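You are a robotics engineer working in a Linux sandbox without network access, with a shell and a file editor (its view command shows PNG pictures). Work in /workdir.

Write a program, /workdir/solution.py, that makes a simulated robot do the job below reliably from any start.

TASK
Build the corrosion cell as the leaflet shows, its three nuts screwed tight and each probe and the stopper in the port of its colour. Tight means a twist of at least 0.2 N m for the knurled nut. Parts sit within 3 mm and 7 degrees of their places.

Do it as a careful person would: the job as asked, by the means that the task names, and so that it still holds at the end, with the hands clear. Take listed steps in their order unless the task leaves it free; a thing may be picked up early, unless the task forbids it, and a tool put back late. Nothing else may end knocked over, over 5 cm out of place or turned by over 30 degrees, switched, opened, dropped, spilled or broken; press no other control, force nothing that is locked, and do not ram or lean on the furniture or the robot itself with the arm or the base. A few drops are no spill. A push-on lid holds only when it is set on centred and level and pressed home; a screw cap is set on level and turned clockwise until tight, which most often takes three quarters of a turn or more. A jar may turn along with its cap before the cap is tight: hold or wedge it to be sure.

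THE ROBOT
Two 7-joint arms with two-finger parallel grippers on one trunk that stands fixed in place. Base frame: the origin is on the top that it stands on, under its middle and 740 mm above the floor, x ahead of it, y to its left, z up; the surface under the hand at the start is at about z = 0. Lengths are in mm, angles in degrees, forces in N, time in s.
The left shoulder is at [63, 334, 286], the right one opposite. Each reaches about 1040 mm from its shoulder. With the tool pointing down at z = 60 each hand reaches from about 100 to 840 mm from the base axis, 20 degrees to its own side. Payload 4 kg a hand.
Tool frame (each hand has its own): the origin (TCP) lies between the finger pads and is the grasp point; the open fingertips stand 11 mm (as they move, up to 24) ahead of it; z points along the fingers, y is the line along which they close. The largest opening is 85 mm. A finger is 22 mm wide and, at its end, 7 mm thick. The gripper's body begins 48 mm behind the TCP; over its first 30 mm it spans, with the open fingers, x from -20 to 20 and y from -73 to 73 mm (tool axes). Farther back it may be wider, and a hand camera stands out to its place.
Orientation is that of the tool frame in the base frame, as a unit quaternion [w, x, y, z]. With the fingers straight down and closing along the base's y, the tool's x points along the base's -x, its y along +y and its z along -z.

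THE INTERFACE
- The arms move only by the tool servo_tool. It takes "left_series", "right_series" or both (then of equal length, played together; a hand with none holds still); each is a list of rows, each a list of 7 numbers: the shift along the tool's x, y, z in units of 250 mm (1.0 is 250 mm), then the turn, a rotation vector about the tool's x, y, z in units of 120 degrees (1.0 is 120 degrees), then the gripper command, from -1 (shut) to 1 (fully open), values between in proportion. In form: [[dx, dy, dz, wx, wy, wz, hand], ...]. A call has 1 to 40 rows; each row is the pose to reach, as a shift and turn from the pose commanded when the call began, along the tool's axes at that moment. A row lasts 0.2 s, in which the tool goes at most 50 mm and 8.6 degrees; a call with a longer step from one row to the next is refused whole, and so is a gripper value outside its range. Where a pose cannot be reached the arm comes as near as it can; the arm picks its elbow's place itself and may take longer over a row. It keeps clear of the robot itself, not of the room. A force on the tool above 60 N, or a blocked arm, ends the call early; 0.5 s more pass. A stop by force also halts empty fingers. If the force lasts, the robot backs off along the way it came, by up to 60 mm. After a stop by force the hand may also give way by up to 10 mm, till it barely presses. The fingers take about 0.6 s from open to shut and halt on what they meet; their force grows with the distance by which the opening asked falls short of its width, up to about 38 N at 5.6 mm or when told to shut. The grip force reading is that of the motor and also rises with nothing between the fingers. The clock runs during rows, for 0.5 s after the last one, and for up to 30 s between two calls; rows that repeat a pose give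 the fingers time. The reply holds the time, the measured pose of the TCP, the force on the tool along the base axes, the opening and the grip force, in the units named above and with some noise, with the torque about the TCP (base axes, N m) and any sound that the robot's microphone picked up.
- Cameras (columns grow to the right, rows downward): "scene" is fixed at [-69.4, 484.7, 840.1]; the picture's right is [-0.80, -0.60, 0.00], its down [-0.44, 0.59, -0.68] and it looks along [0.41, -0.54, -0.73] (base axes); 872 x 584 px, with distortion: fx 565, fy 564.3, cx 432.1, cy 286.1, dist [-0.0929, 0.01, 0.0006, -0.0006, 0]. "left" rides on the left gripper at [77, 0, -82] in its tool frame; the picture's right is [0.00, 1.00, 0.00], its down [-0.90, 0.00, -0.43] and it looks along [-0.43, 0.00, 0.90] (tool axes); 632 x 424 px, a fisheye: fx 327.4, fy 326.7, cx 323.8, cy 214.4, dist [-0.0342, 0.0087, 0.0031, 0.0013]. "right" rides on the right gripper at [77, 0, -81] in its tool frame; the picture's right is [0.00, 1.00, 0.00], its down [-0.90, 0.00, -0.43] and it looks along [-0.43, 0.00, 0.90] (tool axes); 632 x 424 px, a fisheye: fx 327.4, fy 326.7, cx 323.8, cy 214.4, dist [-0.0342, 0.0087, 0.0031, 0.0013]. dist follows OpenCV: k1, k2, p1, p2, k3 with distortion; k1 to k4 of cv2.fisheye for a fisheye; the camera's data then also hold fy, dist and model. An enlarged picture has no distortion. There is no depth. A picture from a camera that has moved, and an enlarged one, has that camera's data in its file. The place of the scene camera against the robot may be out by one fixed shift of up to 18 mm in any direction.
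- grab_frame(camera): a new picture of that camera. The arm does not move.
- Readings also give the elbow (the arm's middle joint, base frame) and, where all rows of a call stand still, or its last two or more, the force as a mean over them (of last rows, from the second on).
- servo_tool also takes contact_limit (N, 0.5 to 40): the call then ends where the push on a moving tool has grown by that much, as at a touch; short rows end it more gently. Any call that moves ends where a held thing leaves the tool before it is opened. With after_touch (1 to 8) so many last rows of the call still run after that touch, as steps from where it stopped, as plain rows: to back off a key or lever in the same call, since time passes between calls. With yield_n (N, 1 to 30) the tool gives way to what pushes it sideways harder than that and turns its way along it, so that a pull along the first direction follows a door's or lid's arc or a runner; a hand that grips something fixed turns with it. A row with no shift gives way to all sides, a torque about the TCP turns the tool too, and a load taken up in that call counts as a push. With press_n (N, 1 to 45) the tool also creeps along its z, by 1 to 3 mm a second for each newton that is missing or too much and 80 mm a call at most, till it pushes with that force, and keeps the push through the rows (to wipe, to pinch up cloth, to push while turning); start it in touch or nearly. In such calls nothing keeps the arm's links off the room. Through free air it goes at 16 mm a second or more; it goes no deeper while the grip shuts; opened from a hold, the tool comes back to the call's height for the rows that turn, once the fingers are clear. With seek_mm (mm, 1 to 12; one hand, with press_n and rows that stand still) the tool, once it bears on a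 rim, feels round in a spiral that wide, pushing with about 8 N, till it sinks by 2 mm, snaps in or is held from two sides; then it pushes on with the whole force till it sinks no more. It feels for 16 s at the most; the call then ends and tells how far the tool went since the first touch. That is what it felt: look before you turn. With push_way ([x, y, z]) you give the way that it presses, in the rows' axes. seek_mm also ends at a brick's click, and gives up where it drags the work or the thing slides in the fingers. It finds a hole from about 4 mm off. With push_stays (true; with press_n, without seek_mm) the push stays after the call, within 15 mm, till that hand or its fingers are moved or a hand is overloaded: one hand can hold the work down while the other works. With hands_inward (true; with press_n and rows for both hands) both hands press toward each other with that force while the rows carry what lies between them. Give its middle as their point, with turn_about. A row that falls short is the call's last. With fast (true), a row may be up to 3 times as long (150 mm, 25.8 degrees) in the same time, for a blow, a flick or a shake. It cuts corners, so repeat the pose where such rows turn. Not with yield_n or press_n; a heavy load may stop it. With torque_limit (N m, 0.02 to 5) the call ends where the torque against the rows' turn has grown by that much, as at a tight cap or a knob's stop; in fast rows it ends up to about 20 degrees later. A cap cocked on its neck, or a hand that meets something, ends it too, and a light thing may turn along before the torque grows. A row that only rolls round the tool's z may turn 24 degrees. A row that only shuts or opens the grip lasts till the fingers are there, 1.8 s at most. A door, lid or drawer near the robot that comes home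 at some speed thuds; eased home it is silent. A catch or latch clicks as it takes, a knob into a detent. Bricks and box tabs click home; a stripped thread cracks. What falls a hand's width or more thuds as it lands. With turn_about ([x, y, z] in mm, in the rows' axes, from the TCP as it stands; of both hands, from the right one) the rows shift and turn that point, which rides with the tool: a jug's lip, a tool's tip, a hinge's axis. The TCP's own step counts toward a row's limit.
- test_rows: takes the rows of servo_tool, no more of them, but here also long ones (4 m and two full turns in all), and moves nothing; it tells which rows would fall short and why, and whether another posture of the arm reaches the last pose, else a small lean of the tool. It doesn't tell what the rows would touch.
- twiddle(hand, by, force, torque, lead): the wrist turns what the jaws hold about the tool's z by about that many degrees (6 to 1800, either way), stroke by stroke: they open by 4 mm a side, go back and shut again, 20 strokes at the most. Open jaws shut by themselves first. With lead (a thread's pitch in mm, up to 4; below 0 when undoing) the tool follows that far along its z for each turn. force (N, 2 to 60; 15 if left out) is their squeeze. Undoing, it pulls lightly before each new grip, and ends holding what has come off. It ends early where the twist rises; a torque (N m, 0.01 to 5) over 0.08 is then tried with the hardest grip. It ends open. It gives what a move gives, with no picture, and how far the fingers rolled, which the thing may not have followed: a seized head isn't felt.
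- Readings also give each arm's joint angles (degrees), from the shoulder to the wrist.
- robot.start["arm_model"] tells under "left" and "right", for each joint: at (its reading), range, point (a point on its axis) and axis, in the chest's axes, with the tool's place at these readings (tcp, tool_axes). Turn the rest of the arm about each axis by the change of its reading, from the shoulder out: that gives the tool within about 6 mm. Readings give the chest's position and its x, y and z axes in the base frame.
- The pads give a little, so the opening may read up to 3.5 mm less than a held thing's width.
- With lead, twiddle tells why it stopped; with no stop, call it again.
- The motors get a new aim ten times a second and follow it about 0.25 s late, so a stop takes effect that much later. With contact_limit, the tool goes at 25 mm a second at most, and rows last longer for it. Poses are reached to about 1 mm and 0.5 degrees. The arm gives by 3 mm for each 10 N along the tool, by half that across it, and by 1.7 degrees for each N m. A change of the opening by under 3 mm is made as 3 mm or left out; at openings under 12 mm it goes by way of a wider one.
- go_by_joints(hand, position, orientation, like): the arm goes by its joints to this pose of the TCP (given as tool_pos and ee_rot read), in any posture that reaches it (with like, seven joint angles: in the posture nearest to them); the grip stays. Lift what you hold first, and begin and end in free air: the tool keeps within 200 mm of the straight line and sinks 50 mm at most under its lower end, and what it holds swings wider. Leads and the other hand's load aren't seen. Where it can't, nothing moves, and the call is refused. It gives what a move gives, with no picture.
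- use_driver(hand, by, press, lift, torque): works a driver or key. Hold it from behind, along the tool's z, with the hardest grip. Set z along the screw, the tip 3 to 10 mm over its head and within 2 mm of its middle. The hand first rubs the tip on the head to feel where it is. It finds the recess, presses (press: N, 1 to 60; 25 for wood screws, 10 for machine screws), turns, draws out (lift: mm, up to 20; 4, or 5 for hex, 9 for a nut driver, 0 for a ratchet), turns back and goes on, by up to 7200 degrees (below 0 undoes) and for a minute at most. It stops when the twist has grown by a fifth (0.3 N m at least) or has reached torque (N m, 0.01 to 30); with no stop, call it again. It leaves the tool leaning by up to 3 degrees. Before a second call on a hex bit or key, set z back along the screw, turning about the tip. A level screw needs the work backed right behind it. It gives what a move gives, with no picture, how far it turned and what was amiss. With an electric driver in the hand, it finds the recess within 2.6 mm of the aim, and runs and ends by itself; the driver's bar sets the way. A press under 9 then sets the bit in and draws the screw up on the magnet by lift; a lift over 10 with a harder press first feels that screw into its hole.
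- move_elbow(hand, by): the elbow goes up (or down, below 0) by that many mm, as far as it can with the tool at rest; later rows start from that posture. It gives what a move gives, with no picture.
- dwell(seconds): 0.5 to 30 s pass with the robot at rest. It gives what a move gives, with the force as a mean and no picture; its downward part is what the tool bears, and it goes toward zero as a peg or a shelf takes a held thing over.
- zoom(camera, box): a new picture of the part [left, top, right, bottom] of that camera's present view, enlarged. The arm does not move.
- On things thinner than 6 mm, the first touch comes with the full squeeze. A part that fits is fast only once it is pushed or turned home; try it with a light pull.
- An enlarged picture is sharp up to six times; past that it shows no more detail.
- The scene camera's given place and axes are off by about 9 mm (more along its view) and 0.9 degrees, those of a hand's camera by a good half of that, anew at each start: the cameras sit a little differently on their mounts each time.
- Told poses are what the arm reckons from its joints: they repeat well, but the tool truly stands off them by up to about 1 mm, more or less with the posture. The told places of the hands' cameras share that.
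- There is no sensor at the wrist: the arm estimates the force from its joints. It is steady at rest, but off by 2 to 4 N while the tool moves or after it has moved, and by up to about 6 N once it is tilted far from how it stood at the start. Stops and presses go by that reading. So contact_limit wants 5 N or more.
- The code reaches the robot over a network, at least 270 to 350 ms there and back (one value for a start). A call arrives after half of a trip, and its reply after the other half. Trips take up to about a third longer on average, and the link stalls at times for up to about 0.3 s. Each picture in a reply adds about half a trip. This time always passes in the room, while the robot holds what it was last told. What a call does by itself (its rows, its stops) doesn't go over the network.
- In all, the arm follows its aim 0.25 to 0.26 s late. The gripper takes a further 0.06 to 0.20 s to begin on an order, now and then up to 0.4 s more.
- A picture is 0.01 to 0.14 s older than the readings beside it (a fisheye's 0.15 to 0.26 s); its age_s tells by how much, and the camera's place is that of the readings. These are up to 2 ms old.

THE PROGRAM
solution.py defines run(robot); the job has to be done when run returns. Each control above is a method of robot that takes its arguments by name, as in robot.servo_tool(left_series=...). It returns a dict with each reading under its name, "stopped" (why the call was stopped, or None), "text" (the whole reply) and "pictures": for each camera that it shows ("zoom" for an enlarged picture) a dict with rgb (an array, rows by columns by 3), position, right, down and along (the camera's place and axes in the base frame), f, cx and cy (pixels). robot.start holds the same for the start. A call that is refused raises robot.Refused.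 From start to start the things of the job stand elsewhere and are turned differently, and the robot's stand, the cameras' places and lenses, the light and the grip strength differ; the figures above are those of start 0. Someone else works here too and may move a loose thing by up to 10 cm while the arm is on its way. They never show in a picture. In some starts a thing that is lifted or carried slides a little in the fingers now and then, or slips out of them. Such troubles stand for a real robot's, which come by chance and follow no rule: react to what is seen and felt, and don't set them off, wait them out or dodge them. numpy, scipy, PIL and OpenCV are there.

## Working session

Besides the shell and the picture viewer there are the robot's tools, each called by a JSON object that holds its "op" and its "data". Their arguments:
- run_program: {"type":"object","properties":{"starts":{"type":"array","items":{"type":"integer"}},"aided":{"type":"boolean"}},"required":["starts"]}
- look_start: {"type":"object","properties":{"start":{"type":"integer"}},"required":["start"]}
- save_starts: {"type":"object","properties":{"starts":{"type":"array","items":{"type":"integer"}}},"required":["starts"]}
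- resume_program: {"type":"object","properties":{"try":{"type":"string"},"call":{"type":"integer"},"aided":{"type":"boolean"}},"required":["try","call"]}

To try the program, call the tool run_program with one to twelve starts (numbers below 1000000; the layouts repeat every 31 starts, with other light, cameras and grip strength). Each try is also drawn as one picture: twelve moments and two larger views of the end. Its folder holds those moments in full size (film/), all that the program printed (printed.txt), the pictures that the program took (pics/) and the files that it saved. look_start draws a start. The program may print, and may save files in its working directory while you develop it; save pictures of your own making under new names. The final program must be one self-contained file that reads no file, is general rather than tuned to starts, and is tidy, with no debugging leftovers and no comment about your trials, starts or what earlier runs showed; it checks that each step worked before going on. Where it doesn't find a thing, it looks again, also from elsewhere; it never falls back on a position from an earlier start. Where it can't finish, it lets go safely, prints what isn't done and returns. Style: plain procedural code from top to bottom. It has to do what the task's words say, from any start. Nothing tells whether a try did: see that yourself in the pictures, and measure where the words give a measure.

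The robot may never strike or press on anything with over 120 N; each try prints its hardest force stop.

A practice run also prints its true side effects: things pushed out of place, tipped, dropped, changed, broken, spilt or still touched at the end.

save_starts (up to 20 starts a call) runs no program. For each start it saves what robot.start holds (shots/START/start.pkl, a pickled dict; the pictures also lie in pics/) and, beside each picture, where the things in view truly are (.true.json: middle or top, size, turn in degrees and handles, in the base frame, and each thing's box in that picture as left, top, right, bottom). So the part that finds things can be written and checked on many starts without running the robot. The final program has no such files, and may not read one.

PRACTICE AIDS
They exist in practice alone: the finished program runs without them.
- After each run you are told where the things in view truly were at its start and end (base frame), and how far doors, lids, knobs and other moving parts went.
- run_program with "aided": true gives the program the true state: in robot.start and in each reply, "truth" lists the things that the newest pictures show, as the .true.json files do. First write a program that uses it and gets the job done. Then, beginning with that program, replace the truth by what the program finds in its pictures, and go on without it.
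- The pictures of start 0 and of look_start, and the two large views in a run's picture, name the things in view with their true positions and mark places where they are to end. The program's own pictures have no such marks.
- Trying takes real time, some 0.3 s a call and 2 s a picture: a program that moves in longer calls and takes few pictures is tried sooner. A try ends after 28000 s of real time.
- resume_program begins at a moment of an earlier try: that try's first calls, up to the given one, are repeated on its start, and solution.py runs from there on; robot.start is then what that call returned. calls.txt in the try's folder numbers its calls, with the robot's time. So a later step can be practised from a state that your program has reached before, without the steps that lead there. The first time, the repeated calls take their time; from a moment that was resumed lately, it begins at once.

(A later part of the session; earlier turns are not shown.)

{"op": "run_program", "data": {"starts": [53,84,115,146,177,61,92,123,154,54,85,116], "aided": true}}

```text
start 53: the program ran to its end; ended at 1786 s after 755 calls; force stops 0; side effects: none; picture: runs/056_start53/film.png
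truly, at the start (base frame, mm): cell base middle [525.0, -133.0, 61.0], turned 77.0 degrees; polished sample disc middle [267.0, -65.0, 7.0], turned -124.0 degrees; masking cap middle [197.0, 117.0, 6.0], turned 76.0 degrees; cell tube middle [358.0, 62.0, 40.0], turned -40.0 degrees; cell lid middle [276.0, 260.0, 15.0], turned 13.0 degrees; graphite electrode middle [655.0, 71.0, 84.0], turned -88.0 degrees; graphite electrode middle [757.0, 22.0, 84.0], turned -88.0 degrees; gas tube middle [707.0, 20.0, 82.0], turned -88.0 degrees; temperature probe middle [755.0, 74.0, 88.0], turned -88.0 degrees; port stopper middle [657.0, 19.0, 105.0], turned -88.0 degrees; reference electrode middle [705.0, 72.0, 72.0], turned -88.0 degrees; knurled nut middle [751.0, 151.0, 8.0], turned 150.0 degrees; knurled nut middle [564.0, 80.0, 8.0], turned -64.0 degrees; knurled nut middle [697.0, -180.0, 8.0], turned -159.0 degrees; leaflet middle [637.0, 302.0, 133.0], turned 0.0 degrees; electrode holder middle [706.0, 46.0, 50.0], turned 2.0 degrees
truly, at the end (base frame, mm): cell base middle [525.0, -133.0, 61.0], turned 77.0 degrees; masking cap middle [525.0, -132.0, 25.0], turned 110.0 degrees; cell tube middle [525.0, -133.0, 54.0], turned -18.0 degrees; cell lid middle [516.0, -131.0, 109.0], turned 77.0 degrees; graphite electrode middle [507.0, -164.0, 87.0], turned -99.0 degrees; graphite electrode middle [521.0, -97.0, 87.0], turned -138.0 degrees; gas tube middle [490.0, -125.0, 86.0], turned -68.0 degrees; temperature probe middle [548.0, -160.0, 91.0], turned -8.0 degrees; port stopper middle [558.0, -118.0, 109.0], turned -98.0 degrees; reference electrode middle [525.0, -133.0, 95.0], turned -98.0 degrees; knurled nut middle [562.0, -74.0, 112.0], turned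 43.0 degrees; knurled nut middle [534.0, -201.0, 112.0], turned 127.0 degrees; knurled nut middle [457.0, -118.0, 112.0], turned 154.0 degrees

start 84: the program ran to its end; ended at 1666 s after 715 calls; force stops 0; side effects: none; picture: runs/056_start84/film.png
truly, at the start (base frame, mm): cell base middle [525.0, -133.0, 61.0], turned 77.0 degrees; polished sample disc middle [267.0, -65.0, 7.0], turned -124.0 degrees; masking cap middle [197.0, 117.0, 6.0], turned 76.0 degrees; cell tube middle [358.0, 62.0, 40.0], turned -40.0 degrees; cell lid middle [276.0, 260.0, 15.0], turned 13.0 degrees; graphite electrode middle [655.0, 71.0, 84.0], turned -88.0 degrees; graphite electrode middle [757.0, 22.0, 84.0], turned -88.0 degrees; gas tube middle [707.0, 20.0, 82.0], turned -88.0 degrees; temperature probe middle [755.0, 74.0, 88.0], turned -88.0 degrees; port stopper middle [657.0, 19.0, 105.0], turned -88.0 degrees; reference electrode middle [705.0, 72.0, 72.0], turned -88.0 degrees; knurled nut middle [751.0, 151.0, 8.0], turned 150.0 degrees; knurled nut middle [564.0, 80.0, 8.0], turned -64.0 degrees; knurled nut middle [697.0, -180.0, 8.0], turned -159.0 degrees; leaflet middle [637.0, 302.0, 133.0], turned 0.0 degrees; electrode holder middle [706.0, 46.0, 50.0], turned 2.0 degrees
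truly, at the end (base frame, mm): cell base middle [525.0, -133.0, 61.0], turned 77.0 degrees; masking cap middle [526.0, -133.0, 25.0], turned 116.0 degrees; cell tube middle [525.0, -132.0, 54.0], turned -19.0 degrees; cell lid middle [516.0, -130.0, 109.0], turned 77.0 degrees; graphite electrode middle [506.0, -163.0, 87.0], turned -99.0 degrees; graphite electrode middle [521.0, -96.0, 87.0], turned -138.0 degrees; gas tube middle [490.0, -124.0, 86.0], turned -68.0 degrees; temperature probe middle [548.0, -159.0, 91.0], turned -8.0 degrees; port stopper middle [558.0, -118.0, 109.0], turned -98.0 degrees; reference electrode middle [525.0, -132.0, 95.0], turned -98.0 degrees; knurled nut middle [562.0, -74.0, 112.0], turned 91.0 degrees; knurled nut middle [534.0, -201.0, 112.0], turned 131.0 degrees; knurled nut middle [457.0, -118.0, 112.0], turned 161.0 degrees

start 115: the program ran to its end; ended at 1693 s after 722 calls; force stops 0; side effects: none; picture: runs/056_start115/film.png
truly, at the start (base frame, mm): cell base middle [525.0, -133.0, 61.0], turned 77.0 degrees; polished sample disc middle [267.0, -65.0, 7.0], turned -124.0 degrees; masking cap middle [197.0, 117.0, 6.0], turned 76.0 degrees; cell tube middle [358.0, 62.0, 40.0], turned -40.0 degrees; cell lid middle [276.0, 260.0, 15.0], turned 13.0 degrees; graphite electrode middle [655.0, 71.0, 84.0], turned -88.0 degrees; graphite electrode middle [757.0, 22.0, 84.0], turned -88.0 degrees; gas tube middle [707.0, 20.0, 82.0], turned -88.0 degrees; temperature probe middle [755.0, 74.0, 88.0], turned -88.0 degrees; port stopper middle [657.0, 19.0, 105.0], turned -88.0 degrees; reference electrode middle [705.0, 72.0, 72.0], turned -88.0 degrees; knurled nut middle [751.0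, 151.0, 8.0], turned 150.0 degrees; knurled nut middle [564.0, 81.0, 8.0], turned -64.0 degrees; knurled nut middle [697.0, -180.0, 8.0], turned -159.0 degrees; leaflet middle [637.0, 302.0, 133.0], turned 0.0 degrees
truly, at the end (base frame, mm): cell base middle [525.0, -132.0, 61.0], turned 77.0 degrees; masking cap middle [526.0, -132.0, 25.0], turned 116.0 degrees; cell tube middle [525.0, -133.0, 54.0], turned -19.0 degrees; cell lid middle [516.0, -131.0, 109.0], turned 78.0 degrees; graphite electrode middle [507.0, -164.0, 87.0], turned -98.0 degrees; graphite electrode middle [522.0, -97.0, 87.0], turned -138.0 degrees; gas tube middle [490.0, -125.0, 86.0], turned -68.0 degrees; temperature probe middle [549.0, -159.0, 91.0], turned -8.0 degrees; port stopper middle [558.0, -118.0, 109.0], turned -98.0 degrees; reference electrode middle [525.0, -132.0, 95.0], turned -108.0 degrees; knurled nut middle [562.0, -74.0, 112.0], turned 92.0 degrees; knurled nut middle [534.0, -201.0, 112.0], turned 142.0 degrees; knurled nut middle [457.0, -117.0, 112.0], turned 166.0 degrees

start 146: the program ran to its end; ended at 2153 s after 898 calls; force stops 0; side effects: none; picture: runs/056_start146/film.png
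truly, at the start (base frame, mm): cell base middle [525.0, -133.0, 61.0], turned 77.0 degrees; polished sample disc middle [267.0, -65.0, 7.0], turned -124.0 degrees; masking cap middle [197.0, 117.0, 6.0], turned 76.0 degrees; cell tube middle [358.0, 62.0, 40.0], turned -40.0 degrees; cell lid middle [276.0, 260.0, 15.0], turned 13.0 degrees; graphite electrode middle [655.0, 71.0, 84.0], turned -88.0 degrees; graphite electrode middle [757.0, 22.0, 84.0], turned -88.0 degrees; gas tube middle [707.0, 20.0, 82.0], turned -88.0 degrees; temperature probe middle [755.0, 74.0, 88.0], turned -88.0 degrees; port stopper middle [657.0, 19.0, 105.0], turned -88.0 degrees; reference electrode middle [705.0, 72.0, 72.0], turned -88.0 degrees; knurled nut middle [751.0, 151.0, 8.0], turned 150.0 degrees; knurled nut middle [564.0, 80.0, 8.0], turned -64.0 degrees; knurled nut middle [697.0, -180.0, 8.0], turned -159.0 degrees; leaflet middle [637.0, 302.0, 133.0], turned 0.0 degrees; electrode holder middle [706.0, 46.0, 50.0], turned 2.0 degrees
truly, at the end (base frame, mm): cell base middle [525.0, -133.0, 61.0], turned 77.0 degrees; masking cap middle [526.0, -133.0, 25.0], turned 115.0 degrees; cell tube middle [525.0, -132.0, 54.0], turned -19.0 degrees; cell lid middle [516.0, -131.0, 109.0], turned 77.0 degrees; graphite electrode middle [507.0, -164.0, 87.0], turned -99.0 degrees; graphite electrode middle [522.0, -97.0, 87.0], turned -138.0 degrees; gas tube middle [490.0, -126.0, 86.0], turned -78.0 degrees; temperature probe middle [548.0, -160.0, 91.0], turned -8.0 degrees; port stopper middle [558.0, -119.0, 109.0], turned -98.0 degrees; reference electrode middle [525.0, -133.0, 95.0], turned -109.0 degrees; knurled nut middle [562.0, -74.0, 112.0], turned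 87.0 degrees; knurled nut middle [534.0, -201.0, 112.0], turned 147.0 degrees; knurled nut middle [457.0, -118.0, 112.0], turned -63.0 degrees

start 177: the program ran to its end; ended at 1695 s after 721 calls; force stops 0; side effects: none; picture: runs/056_start177/film.png
truly, at the start (base frame, mm): cell base middle [525.0, -133.0, 61.0], turned 77.0 degrees; polished sample disc middle [267.0, -65.0, 7.0], turned -124.0 degrees; masking cap middle [197.0, 117.0, 6.0], turned 76.0 degrees; cell tube middle [358.0, 62.0, 40.0], turned -40.0 degrees; cell lid middle [276.0, 260.0, 15.0], turned 13.0 degrees; graphite electrode middle [655.0, 71.0, 84.0], turned -88.0 degrees; graphite electrode middle [757.0, 22.0, 84.0], turned -88.0 degrees; gas tube middle [707.0, 20.0, 82.0], turned -88.0 degrees; temperature probe middle [755.0, 74.0, 88.0], turned -88.0 degrees; port stopper middle [657.0, 19.0, 105.0], turned -88.0 degrees; reference electrode middle [705.0, 72.0, 72.0], turned -88.0 degrees; knurled nut middle [751.0, 151.0, 8.0], turned 150.0 degrees; knurled nut middle [564.0, 80.0, 8.0], turned -64.0 degrees; knurled nut middle [697.0, -180.0, 8.0], turned -159.0 degrees; electrode holder middle [706.0, 46.0, 50.0], turned 2.0 degrees; leaflet middle [637.0, 302.0, 133.0], turned 0.0 degrees
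truly, at the end (base frame, mm): cell base middle [525.0, -133.0, 61.0], turned 77.0 degrees; masking cap middle [525.0, -133.0, 25.0], turned 115.0 degrees; cell tube middle [525.0, -132.0, 54.0], turned -19.0 degrees; cell lid middle [516.0, -131.0, 109.0], turned 77.0 degrees; graphite electrode middle [506.0, -164.0, 87.0], turned -99.0 degrees; graphite electrode middle [521.0, -97.0, 87.0], turned -137.0 degrees; gas tube middle [489.0, -125.0, 86.0], turned -78.0 degrees; temperature probe middle [549.0, -160.0, 91.0], turned -8.0 degrees; port stopper middle [558.0, -118.0, 109.0], turned -98.0 degrees; reference electrode middle [525.0, -133.0, 95.0], turned -98.0 degrees; knurled nut middle [562.0, -74.0, 112.0], turned 96.0 degrees; knurled nut middle [533.0, -201.0, 112.0], turned 137.0 degrees; knurled nut middle [457.0, -118.0, 112.0], turned -179.0 degrees

start 61: the program ran to its end; ended at 1717 s after 721 calls; force stops 0; side effects: none; picture: runs/056_start61/film.png
truly, at the start (base frame, mm): cell base middle [462.0, -146.0, 61.0], turned 45.0 degrees; polished sample disc middle [35.0, 121.0, 7.0], turned -48.0 degrees; masking cap middle [246.0, -19.0, 6.0], turned -22.0 degrees; cell tube middle [184.0, -158.0, 40.0], turned -121.0 degrees; cell lid middle [176.0, 169.0, 15.0], turned -12.0 degrees; graphite electrode middle [581.0, 82.0, 84.0], turned -88.0 degrees; graphite electrode middle [682.0, 33.0, 84.0], turned -88.0 degrees; gas tube middle [632.0, 31.0, 82.0], turned -88.0 degrees; temperature probe middle [681.0, 85.0, 88.0], turned -88.0 degrees; port stopper middle [582.0, 30.0, 105.0], turned -88.0 degrees; reference electrode middle [631.0, 83.0, 72.0], turned -88.0 degrees; knurled nut middle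 [725.0, 159.0, 8.0], turned 128.0 degrees; knurled nut middle [639.0, -147.0, 8.0], turned -108.0 degrees; knurled nut middle [560.0, 145.0, 8.0], turned 102.0 degrees; leaflet middle [524.0, 303.0, 133.0], turned 2.0 degrees; electrode holder middle [632.0, 57.0, 50.0], turned 2.0 degrees
truly, at the end (base frame, mm): cell base middle [462.0, -146.0, 61.0], turned 45.0 degrees; masking cap middle [462.0, -146.0, 25.0], turned -2.0 degrees; cell tube middle [462.0, -146.0, 54.0], turned -71.0 degrees; cell lid middle [457.0, -140.0, 109.0], turned 45.0 degrees; graphite electrode middle [431.0, -163.0, 87.0], turned -158.0 degrees; graphite electrode middle [479.0, -114.0, 87.0], turned -168.0 degrees; gas tube middle [438.0, -121.0, 86.0], turned -108.0 degrees; temperature probe middle [469.0, -182.0, 91.0], turned -138.0 degrees; port stopper middle [499.0, -151.0, 109.0], turned -88.0 degrees; reference electrode middle [463.0, -146.0, 95.0], turned -98.0 degrees; knurled nut middle [525.0, -116.0, 112.0], turned 50.0 degrees; knurled nut middle [413.0, -97.0, 112.0], turned -140.0 degrees; knurled nut middle [434.0, -208.0, 112.0], turned -67.0 degrees

start 92: the program ran to its end; ended at 1715 s after 719 calls; force stops 0; side effects: none; picture: runs/056_start92/film.png
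truly, at the start (base frame, mm): cell base middle [462.0, -146.0, 61.0], turned 45.0 degrees; polished sample disc middle [35.0, 121.0, 7.0], turned -48.0 degrees; masking cap middle [246.0, -19.0, 6.0], turned -22.0 degrees; cell tube middle [184.0, -158.0, 40.0], turned -121.0 degrees; cell lid middle [176.0, 169.0, 15.0], turned -12.0 degrees; graphite electrode middle [581.0, 82.0, 84.0], turned -88.0 degrees; graphite electrode middle [682.0, 33.0, 84.0], turned -88.0 degrees; gas tube middle [632.0, 31.0, 82.0], turned -88.0 degrees; temperature probe middle [681.0, 85.0, 88.0], turned -88.0 degrees; port stopper middle [582.0, 30.0, 105.0], turned -88.0 degrees; reference electrode middle [631.0, 83.0, 72.0], turned -88.0 degrees; knurled nut middle [725.0, 159.0, 8.0], turned 128.0 degrees; knurled nut middle [639.0, -147.0, 8.0], turned -108.0 degrees; knurled nut middle [560.0, 145.0, 8.0], turned 102.0 degrees; leaflet middle [524.0, 303.0, 133.0], turned 2.0 degrees; electrode holder middle [632.0, 57.0, 50.0], turned 2.0 degrees
truly, at the end (base frame, mm): cell base middle [462.0, -146.0, 61.0], turned 45.0 degrees; masking cap middle [463.0, -147.0, 25.0], turned -2.0 degrees; cell tube middle [463.0, -146.0, 54.0], turned -70.0 degrees; cell lid middle [457.0, -139.0, 109.0], turned 45.0 degrees; graphite electrode middle [480.0, -114.0, 87.0], turned -118.0 degrees; graphite electrode middle [431.0, -162.0, 87.0], turned -78.0 degrees; gas tube middle [438.0, -120.0, 86.0], turned -98.0 degrees; temperature probe middle [469.0, -181.0, 91.0], turned -138.0 degrees; port stopper middle [499.0, -151.0, 109.0], turned -99.0 degrees; reference electrode middle [463.0, -145.0, 95.0], turned -98.0 degrees; knurled nut middle [525.0, -116.0, 112.0],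 turned 70.0 degrees; knurled nut middle [413.0, -97.0, 112.0], turned -132.0 degrees; knurled nut middle [434.0, -208.0, 112.0], turned -75.0 degrees

start 123: the program ran to its end; ended at 1730 s after 722 calls; force stops 0; side effects: none; picture: runs/056_start123/film.png
truly, at the start (base frame, mm): cell base middle [462.0, -146.0, 61.0], turned 45.0 degrees; polished sample disc middle [35.0, 121.0, 7.0], turned -48.0 degrees; masking cap middle [246.0, -19.0, 6.0], turned -22.0 degrees; cell tube middle [184.0, -157.0, 40.0], turned -121.0 degrees; cell lid middle [176.0, 169.0, 15.0], turned -12.0 degrees; graphite electrode middle [581.0, 82.0, 84.0], turned -88.0 degrees; graphite electrode middle [682.0, 33.0, 84.0], turned -88.0 degrees; gas tube middle [632.0, 31.0, 82.0], turned -88.0 degrees; temperature probe middle [681.0, 85.0, 88.0], turned -88.0 degrees; port stopper middle [582.0, 30.0, 105.0], turned -88.0 degrees; reference electrode middle [631.0, 83.0, 72.0], turned -88.0 degrees; knurled nut middle [725.0, 159.0, 8.0], turned 128.0 degrees; knurled nut middle [640.0, -147.0, 8.0], turned -108.0 degrees; knurled nut middle [560.0, 145.0, 8.0], turned 102.0 degrees; leaflet middle [524.0, 303.0, 133.0], turned 2.0 degrees; electrode holder middle [632.0, 57.0, 50.0], turned 2.0 degrees
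truly, at the end (base frame, mm): cell base middle [462.0, -145.0, 61.0], turned 45.0 degrees; masking cap middle [461.0, -146.0, 25.0], turned -11.0 degrees; cell tube middle [462.0, -146.0, 54.0], turned -70.0 degrees; cell lid middle [457.0, -140.0, 109.0], turned 45.0 degrees; graphite electrode middle [479.0, -114.0, 87.0], turned -148.0 degrees; graphite electrode middle [431.0, -162.0, 87.0], turned -78.0 degrees; gas tube middle [437.0, -120.0, 86.0], turned -82.0 degrees; temperature probe middle [469.0, -181.0, 91.0], turned -138.0 degrees; port stopper middle [499.0, -151.0, 109.0], turned -89.0 degrees; reference electrode middle [463.0, -146.0, 95.0], turned -97.0 degrees; knurled nut middle [525.0, -116.0, 112.0], turned 73.0 degrees; knurled nut middle [413.0, -97.0, 112.0], turned -134.0 degrees; knurled nut middle [434.0, -208.0, 112.0], turned 106.0 degrees

start 154: the program ran to its end; ended at 1675 s after 730 calls; force stops 0; side effects: none; picture: runs/056_start154/film.png
truly, at the start (base frame, mm): cell base middle [462.0, -146.0, 61.0], turned 45.0 degrees; polished sample disc middle [35.0, 121.0, 7.0], turned -48.0 degrees; masking cap middle [246.0, -19.0, 6.0], turned -22.0 degrees; cell tube middle [184.0, -158.0, 40.0], turned -121.0 degrees; cell lid middle [176.0, 169.0, 15.0], turned -12.0 degrees; graphite electrode middle [581.0, 82.0, 84.0], turned -88.0 degrees; graphite electrode middle [682.0, 33.0, 84.0], turned -88.0 degrees; gas tube middle [632.0, 31.0, 82.0], turned -88.0 degrees; temperature probe middle [681.0, 85.0, 88.0], turned -88.0 degrees; port stopper middle [582.0, 30.0, 105.0], turned -88.0 degrees; reference electrode middle [631.0, 83.0, 72.0], turned -88.0 degrees; knurled nut middle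 [725.0, 159.0, 8.0], turned 128.0 degrees; knurled nut middle [639.0, -147.0, 8.0], turned -108.0 degrees; knurled nut middle [560.0, 145.0, 8.0], turned 102.0 degrees; leaflet middle [524.0, 303.0, 133.0], turned 2.0 degrees
truly, at the end (base frame, mm): cell base middle [463.0, -146.0, 61.0], turned 45.0 degrees; masking cap middle [463.0, -146.0, 25.0], turned -2.0 degrees; cell tube middle [462.0, -146.0, 54.0], turned -70.0 degrees; cell lid middle [456.0, -140.0, 109.0], turned 45.0 degrees; graphite electrode middle [430.0, -163.0, 87.0], turned -148.0 degrees; graphite electrode middle [479.0, -114.0, 87.0], turned -168.0 degrees; gas tube middle [437.0, -121.0, 86.0], turned -108.0 degrees; temperature probe middle [468.0, -182.0, 91.0], turned -139.0 degrees; port stopper middle [498.0, -152.0, 109.0], turned -90.0 degrees; reference electrode middle [463.0, -146.0, 95.0], turned -98.0 degrees; knurled nut middle [525.0, -116.0, 112.0], turned 51.0 degrees; knurled nut middle [413.0, -97.0, 112.0], turned -143.0 degrees; knurled nut middle [434.0, -208.0, 112.0], turned -60.0 degrees

start 54: the program ran to its end; ended at 1958 s after 801 calls; force stops 0; side effects: none; picture: runs/056_start54/film.png
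truly, at the start (base frame, mm): cell base middle [271.0, 52.0, 61.0], turned -96.0 degrees; polished sample disc middle [157.0, 431.0, 7.0], turned 45.0 degrees; masking cap middle [247.0, 435.0, 6.0], turned -157.0 degrees; cell tube middle [41.0, 164.0, 40.0], turned 83.0 degrees; cell lid middle [431.0, 244.0, 15.0], turned 176.0 degrees; graphite electrode middle [210.0, -184.0, 84.0], turned -152.0 degrees; graphite electrode middle [211.0, -297.0, 84.0], turned -152.0 degrees; gas tube middle [188.0, -253.0, 82.0], turned -152.0 degrees; temperature probe middle [257.0, -273.0, 88.0], turned -152.0 degrees; port stopper middle [164.0, -209.0, 105.0], turned -152.0 degrees; reference electrode middle [233.0, -228.0, 72.0], turned -152.0 degrees; knurled nut middle [380.0, -204.0, 8.0], turned -132.0 degrees; knurled nut middle [335.0, -99.0, 8.0], turned 151.0 degrees; knurled nut middle [79.0, 18.0, 8.0], turned -84.0 degrees; leaflet middle [541.0, -96.0, 133.0], turned -90.0 degrees; electrode holder middle [211.0, -241.0, 50.0], turned -62.0 degrees
truly, at the end (base frame, mm): cell base middle [271.0, 53.0, 61.0], turned -96.0 degrees; masking cap middle [271.0, 53.0, 25.0], turned 155.0 degrees; cell tube middle [271.0, 53.0, 54.0], turned 63.0 degrees; cell lid middle [279.0, 51.0, 109.0], turned -96.0 degrees; graphite electrode middle [278.0, 17.0, 87.0], turned -121.0 degrees; graphite electrode middle [286.0, 85.0, 87.0], turned -141.0 degrees; gas tube middle [307.0, 48.0, 86.0], turned -142.0 degrees; temperature probe middle [244.0, 76.0, 91.0], turned -161.0 degrees; port stopper middle [239.0, 34.0, 109.0], turned 119.0 degrees; reference electrode middle [271.0, 52.0, 95.0], turned -101.0 degrees; knurled nut middle [339.0, 45.0, 112.0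], turned 169.0 degrees; knurled nut middle [255.0, 120.0, 112.0], turned 132.0 degrees; knurled nut middle [240.0, -9.0, 112.0], turned 112.0 degrees; steel coupon middle [320.0, -714.0, 116.0], turned -91.0 degrees; steel coupon middle [259.0, -715.0, 116.0], turned -89.0 degrees; steel coupon middle [199.0, -714.0, 116.0], turned -89.0 degrees

start 85: the program ran to its end; ended at 1975 s after 792 calls; force stops 0; side effects: none; picture: runs/056_start85/film.png
truly, at the start (base frame, mm): cell base middle [271.0, 52.0, 61.0], turned -96.0 degrees; polished sample disc middle [157.0, 431.0, 7.0], turned 45.0 degrees; masking cap middle [247.0, 435.0, 6.0], turned -157.0 degrees; cell tube middle [41.0, 164.0, 40.0], turned 83.0 degrees; cell lid middle [431.0, 244.0, 15.0], turned 176.0 degrees; graphite electrode middle [210.0, -184.0, 84.0], turned -152.0 degrees; graphite electrode middle [211.0, -297.0, 84.0], turned -152.0 degrees; gas tube middle [188.0, -253.0, 82.0], turned -152.0 degrees; temperature probe middle [257.0, -273.0, 88.0], turned -152.0 degrees; port stopper middle [164.0, -209.0, 105.0], turned -152.0 degrees; reference electrode middle [233.0, -228.0, 72.0], turned -152.0 degrees; knurled nut middle [380.0, -204.0, 8.0], turned -132.0 degrees; knurled nut middle [335.0, -99.0, 8.0], turned 151.0 degrees; knurled nut middle [79.0, 18.0, 8.0], turned -84.0 degrees; leaflet middle [541.0, -96.0, 133.0], turned -90.0 degrees; electrode holder middle [211.0, -241.0, 50.0], turned -62.0 degrees
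truly, at the end (base frame, mm): cell base middle [271.0, 53.0, 61.0], turned -96.0 degrees; masking cap middle [271.0, 53.0, 25.0], turned 133.0 degrees; cell tube middle [271.0, 52.0, 54.0], turned 63.0 degrees; cell lid middle [280.0, 51.0, 109.0], turned -97.0 degrees; graphite electrode middle [279.0, 17.0, 87.0], turned -121.0 degrees; graphite electrode middle [286.0, 85.0, 87.0], turned -141.0 degrees; gas tube middle [307.0, 48.0, 86.0], turned -151.0 degrees; temperature probe middle [245.0, 77.0, 91.0], turned -171.0 degrees; port stopper middle [240.0, 34.0, 109.0], turned 139.0 degrees; reference electrode middle [272.0, 52.0, 95.0], turned -101.0 degrees; knurled nut middle [340.0, 45.0, 112.0], turned 162.0 degrees; knurled nut middle [255.0, 120.0, 112.0], turned 144.0 degrees; knurled nut middle [240.0, -9.0, 112.0], turned 121.0 degrees; steel coupon middle [320.0, -714.0, 116.0], turned -91.0 degrees; steel coupon middle [259.0, -715.0, 116.0], turned -89.0 degrees; steel coupon middle [199.0, -714.0, 116.0], turned -89.0 degrees

start 116: the program ran to its end; ended at 2928 s after 1181 calls; force stops 0; side effects: none; picture: runs/056_start116/film.png
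truly, at the start (base frame, mm): cell base middle [271.0, 52.0, 61.0], turned -96.0 degrees; polished sample disc middle [157.0, 431.0, 7.0], turned 45.0 degrees; masking cap middle [247.0, 435.0, 6.0], turned -157.0 degrees; cell tube middle [41.0, 164.0, 40.0], turned 83.0 degrees; cell lid middle [431.0, 244.0, 15.0], turned 176.0 degrees; graphite electrode middle [210.0, -184.0, 84.0], turned -152.0 degrees; graphite electrode middle [211.0, -297.0, 84.0], turned -152.0 degrees; gas tube middle [188.0, -253.0, 82.0], turned -152.0 degrees; temperature probe middle [257.0, -273.0, 88.0], turned -152.0 degrees; port stopper middle [164.0, -209.0, 105.0], turned -152.0 degrees; reference electrode middle [233.0, -228.0, 72.0], turned -152.0 degrees; knurled nut middle [380.0, -204.0, 8.0], turned -132.0 degrees; knurled nut middle [335.0, -99.0, 8.0], turned 151.0 degrees; knurled nut middle [79.0, 18.0, 8.0], turned -84.0 degrees; leaflet middle [541.0, -96.0, 133.0], turned -90.0 degrees; electrode holder middle [211.0, -241.0, 50.0], turned -62.0 degrees
truly, at the end (base frame, mm): cell base middle [271.0, 52.0, 61.0], turned -96.0 degrees; polished sample disc middle [271.0, 53.0, 21.0], turned -25.0 degrees; masking cap middle [271.0, 52.0, 25.0], turned 137.0 degrees; cell tube middle [271.0, 52.0, 54.0], turned 63.0 degrees; cell lid middle [279.0, 51.0, 109.0], turned -96.0 degrees; graphite electrode middle [278.0, 16.0, 87.0], turned -81.0 degrees; graphite electrode middle [286.0, 84.0, 87.0], turned -141.0 degrees; gas tube middle [307.0, 48.0, 86.0], turned -151.0 degrees; temperature probe middle [244.0, 76.0, 91.0], turned -171.0 degrees; port stopper middle [239.0, 34.0, 109.0], turned 149.0 degrees; reference electrode middle [271.0, 52.0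, 95.0], turned -126.0 degrees; knurled nut middle [254.0, 119.0, 112.0], turned -152.0 degrees; knurled nut middle [339.0, 45.0, 112.0], turned 131.0 degrees; knurled nut middle [240.0, -9.0, 112.0], turned 43.0 degrees; steel coupon middle [320.0, -714.0, 116.0], turned -91.0 degrees; steel coupon middle [259.0, -715.0, 116.0], turned -89.0 degrees
```

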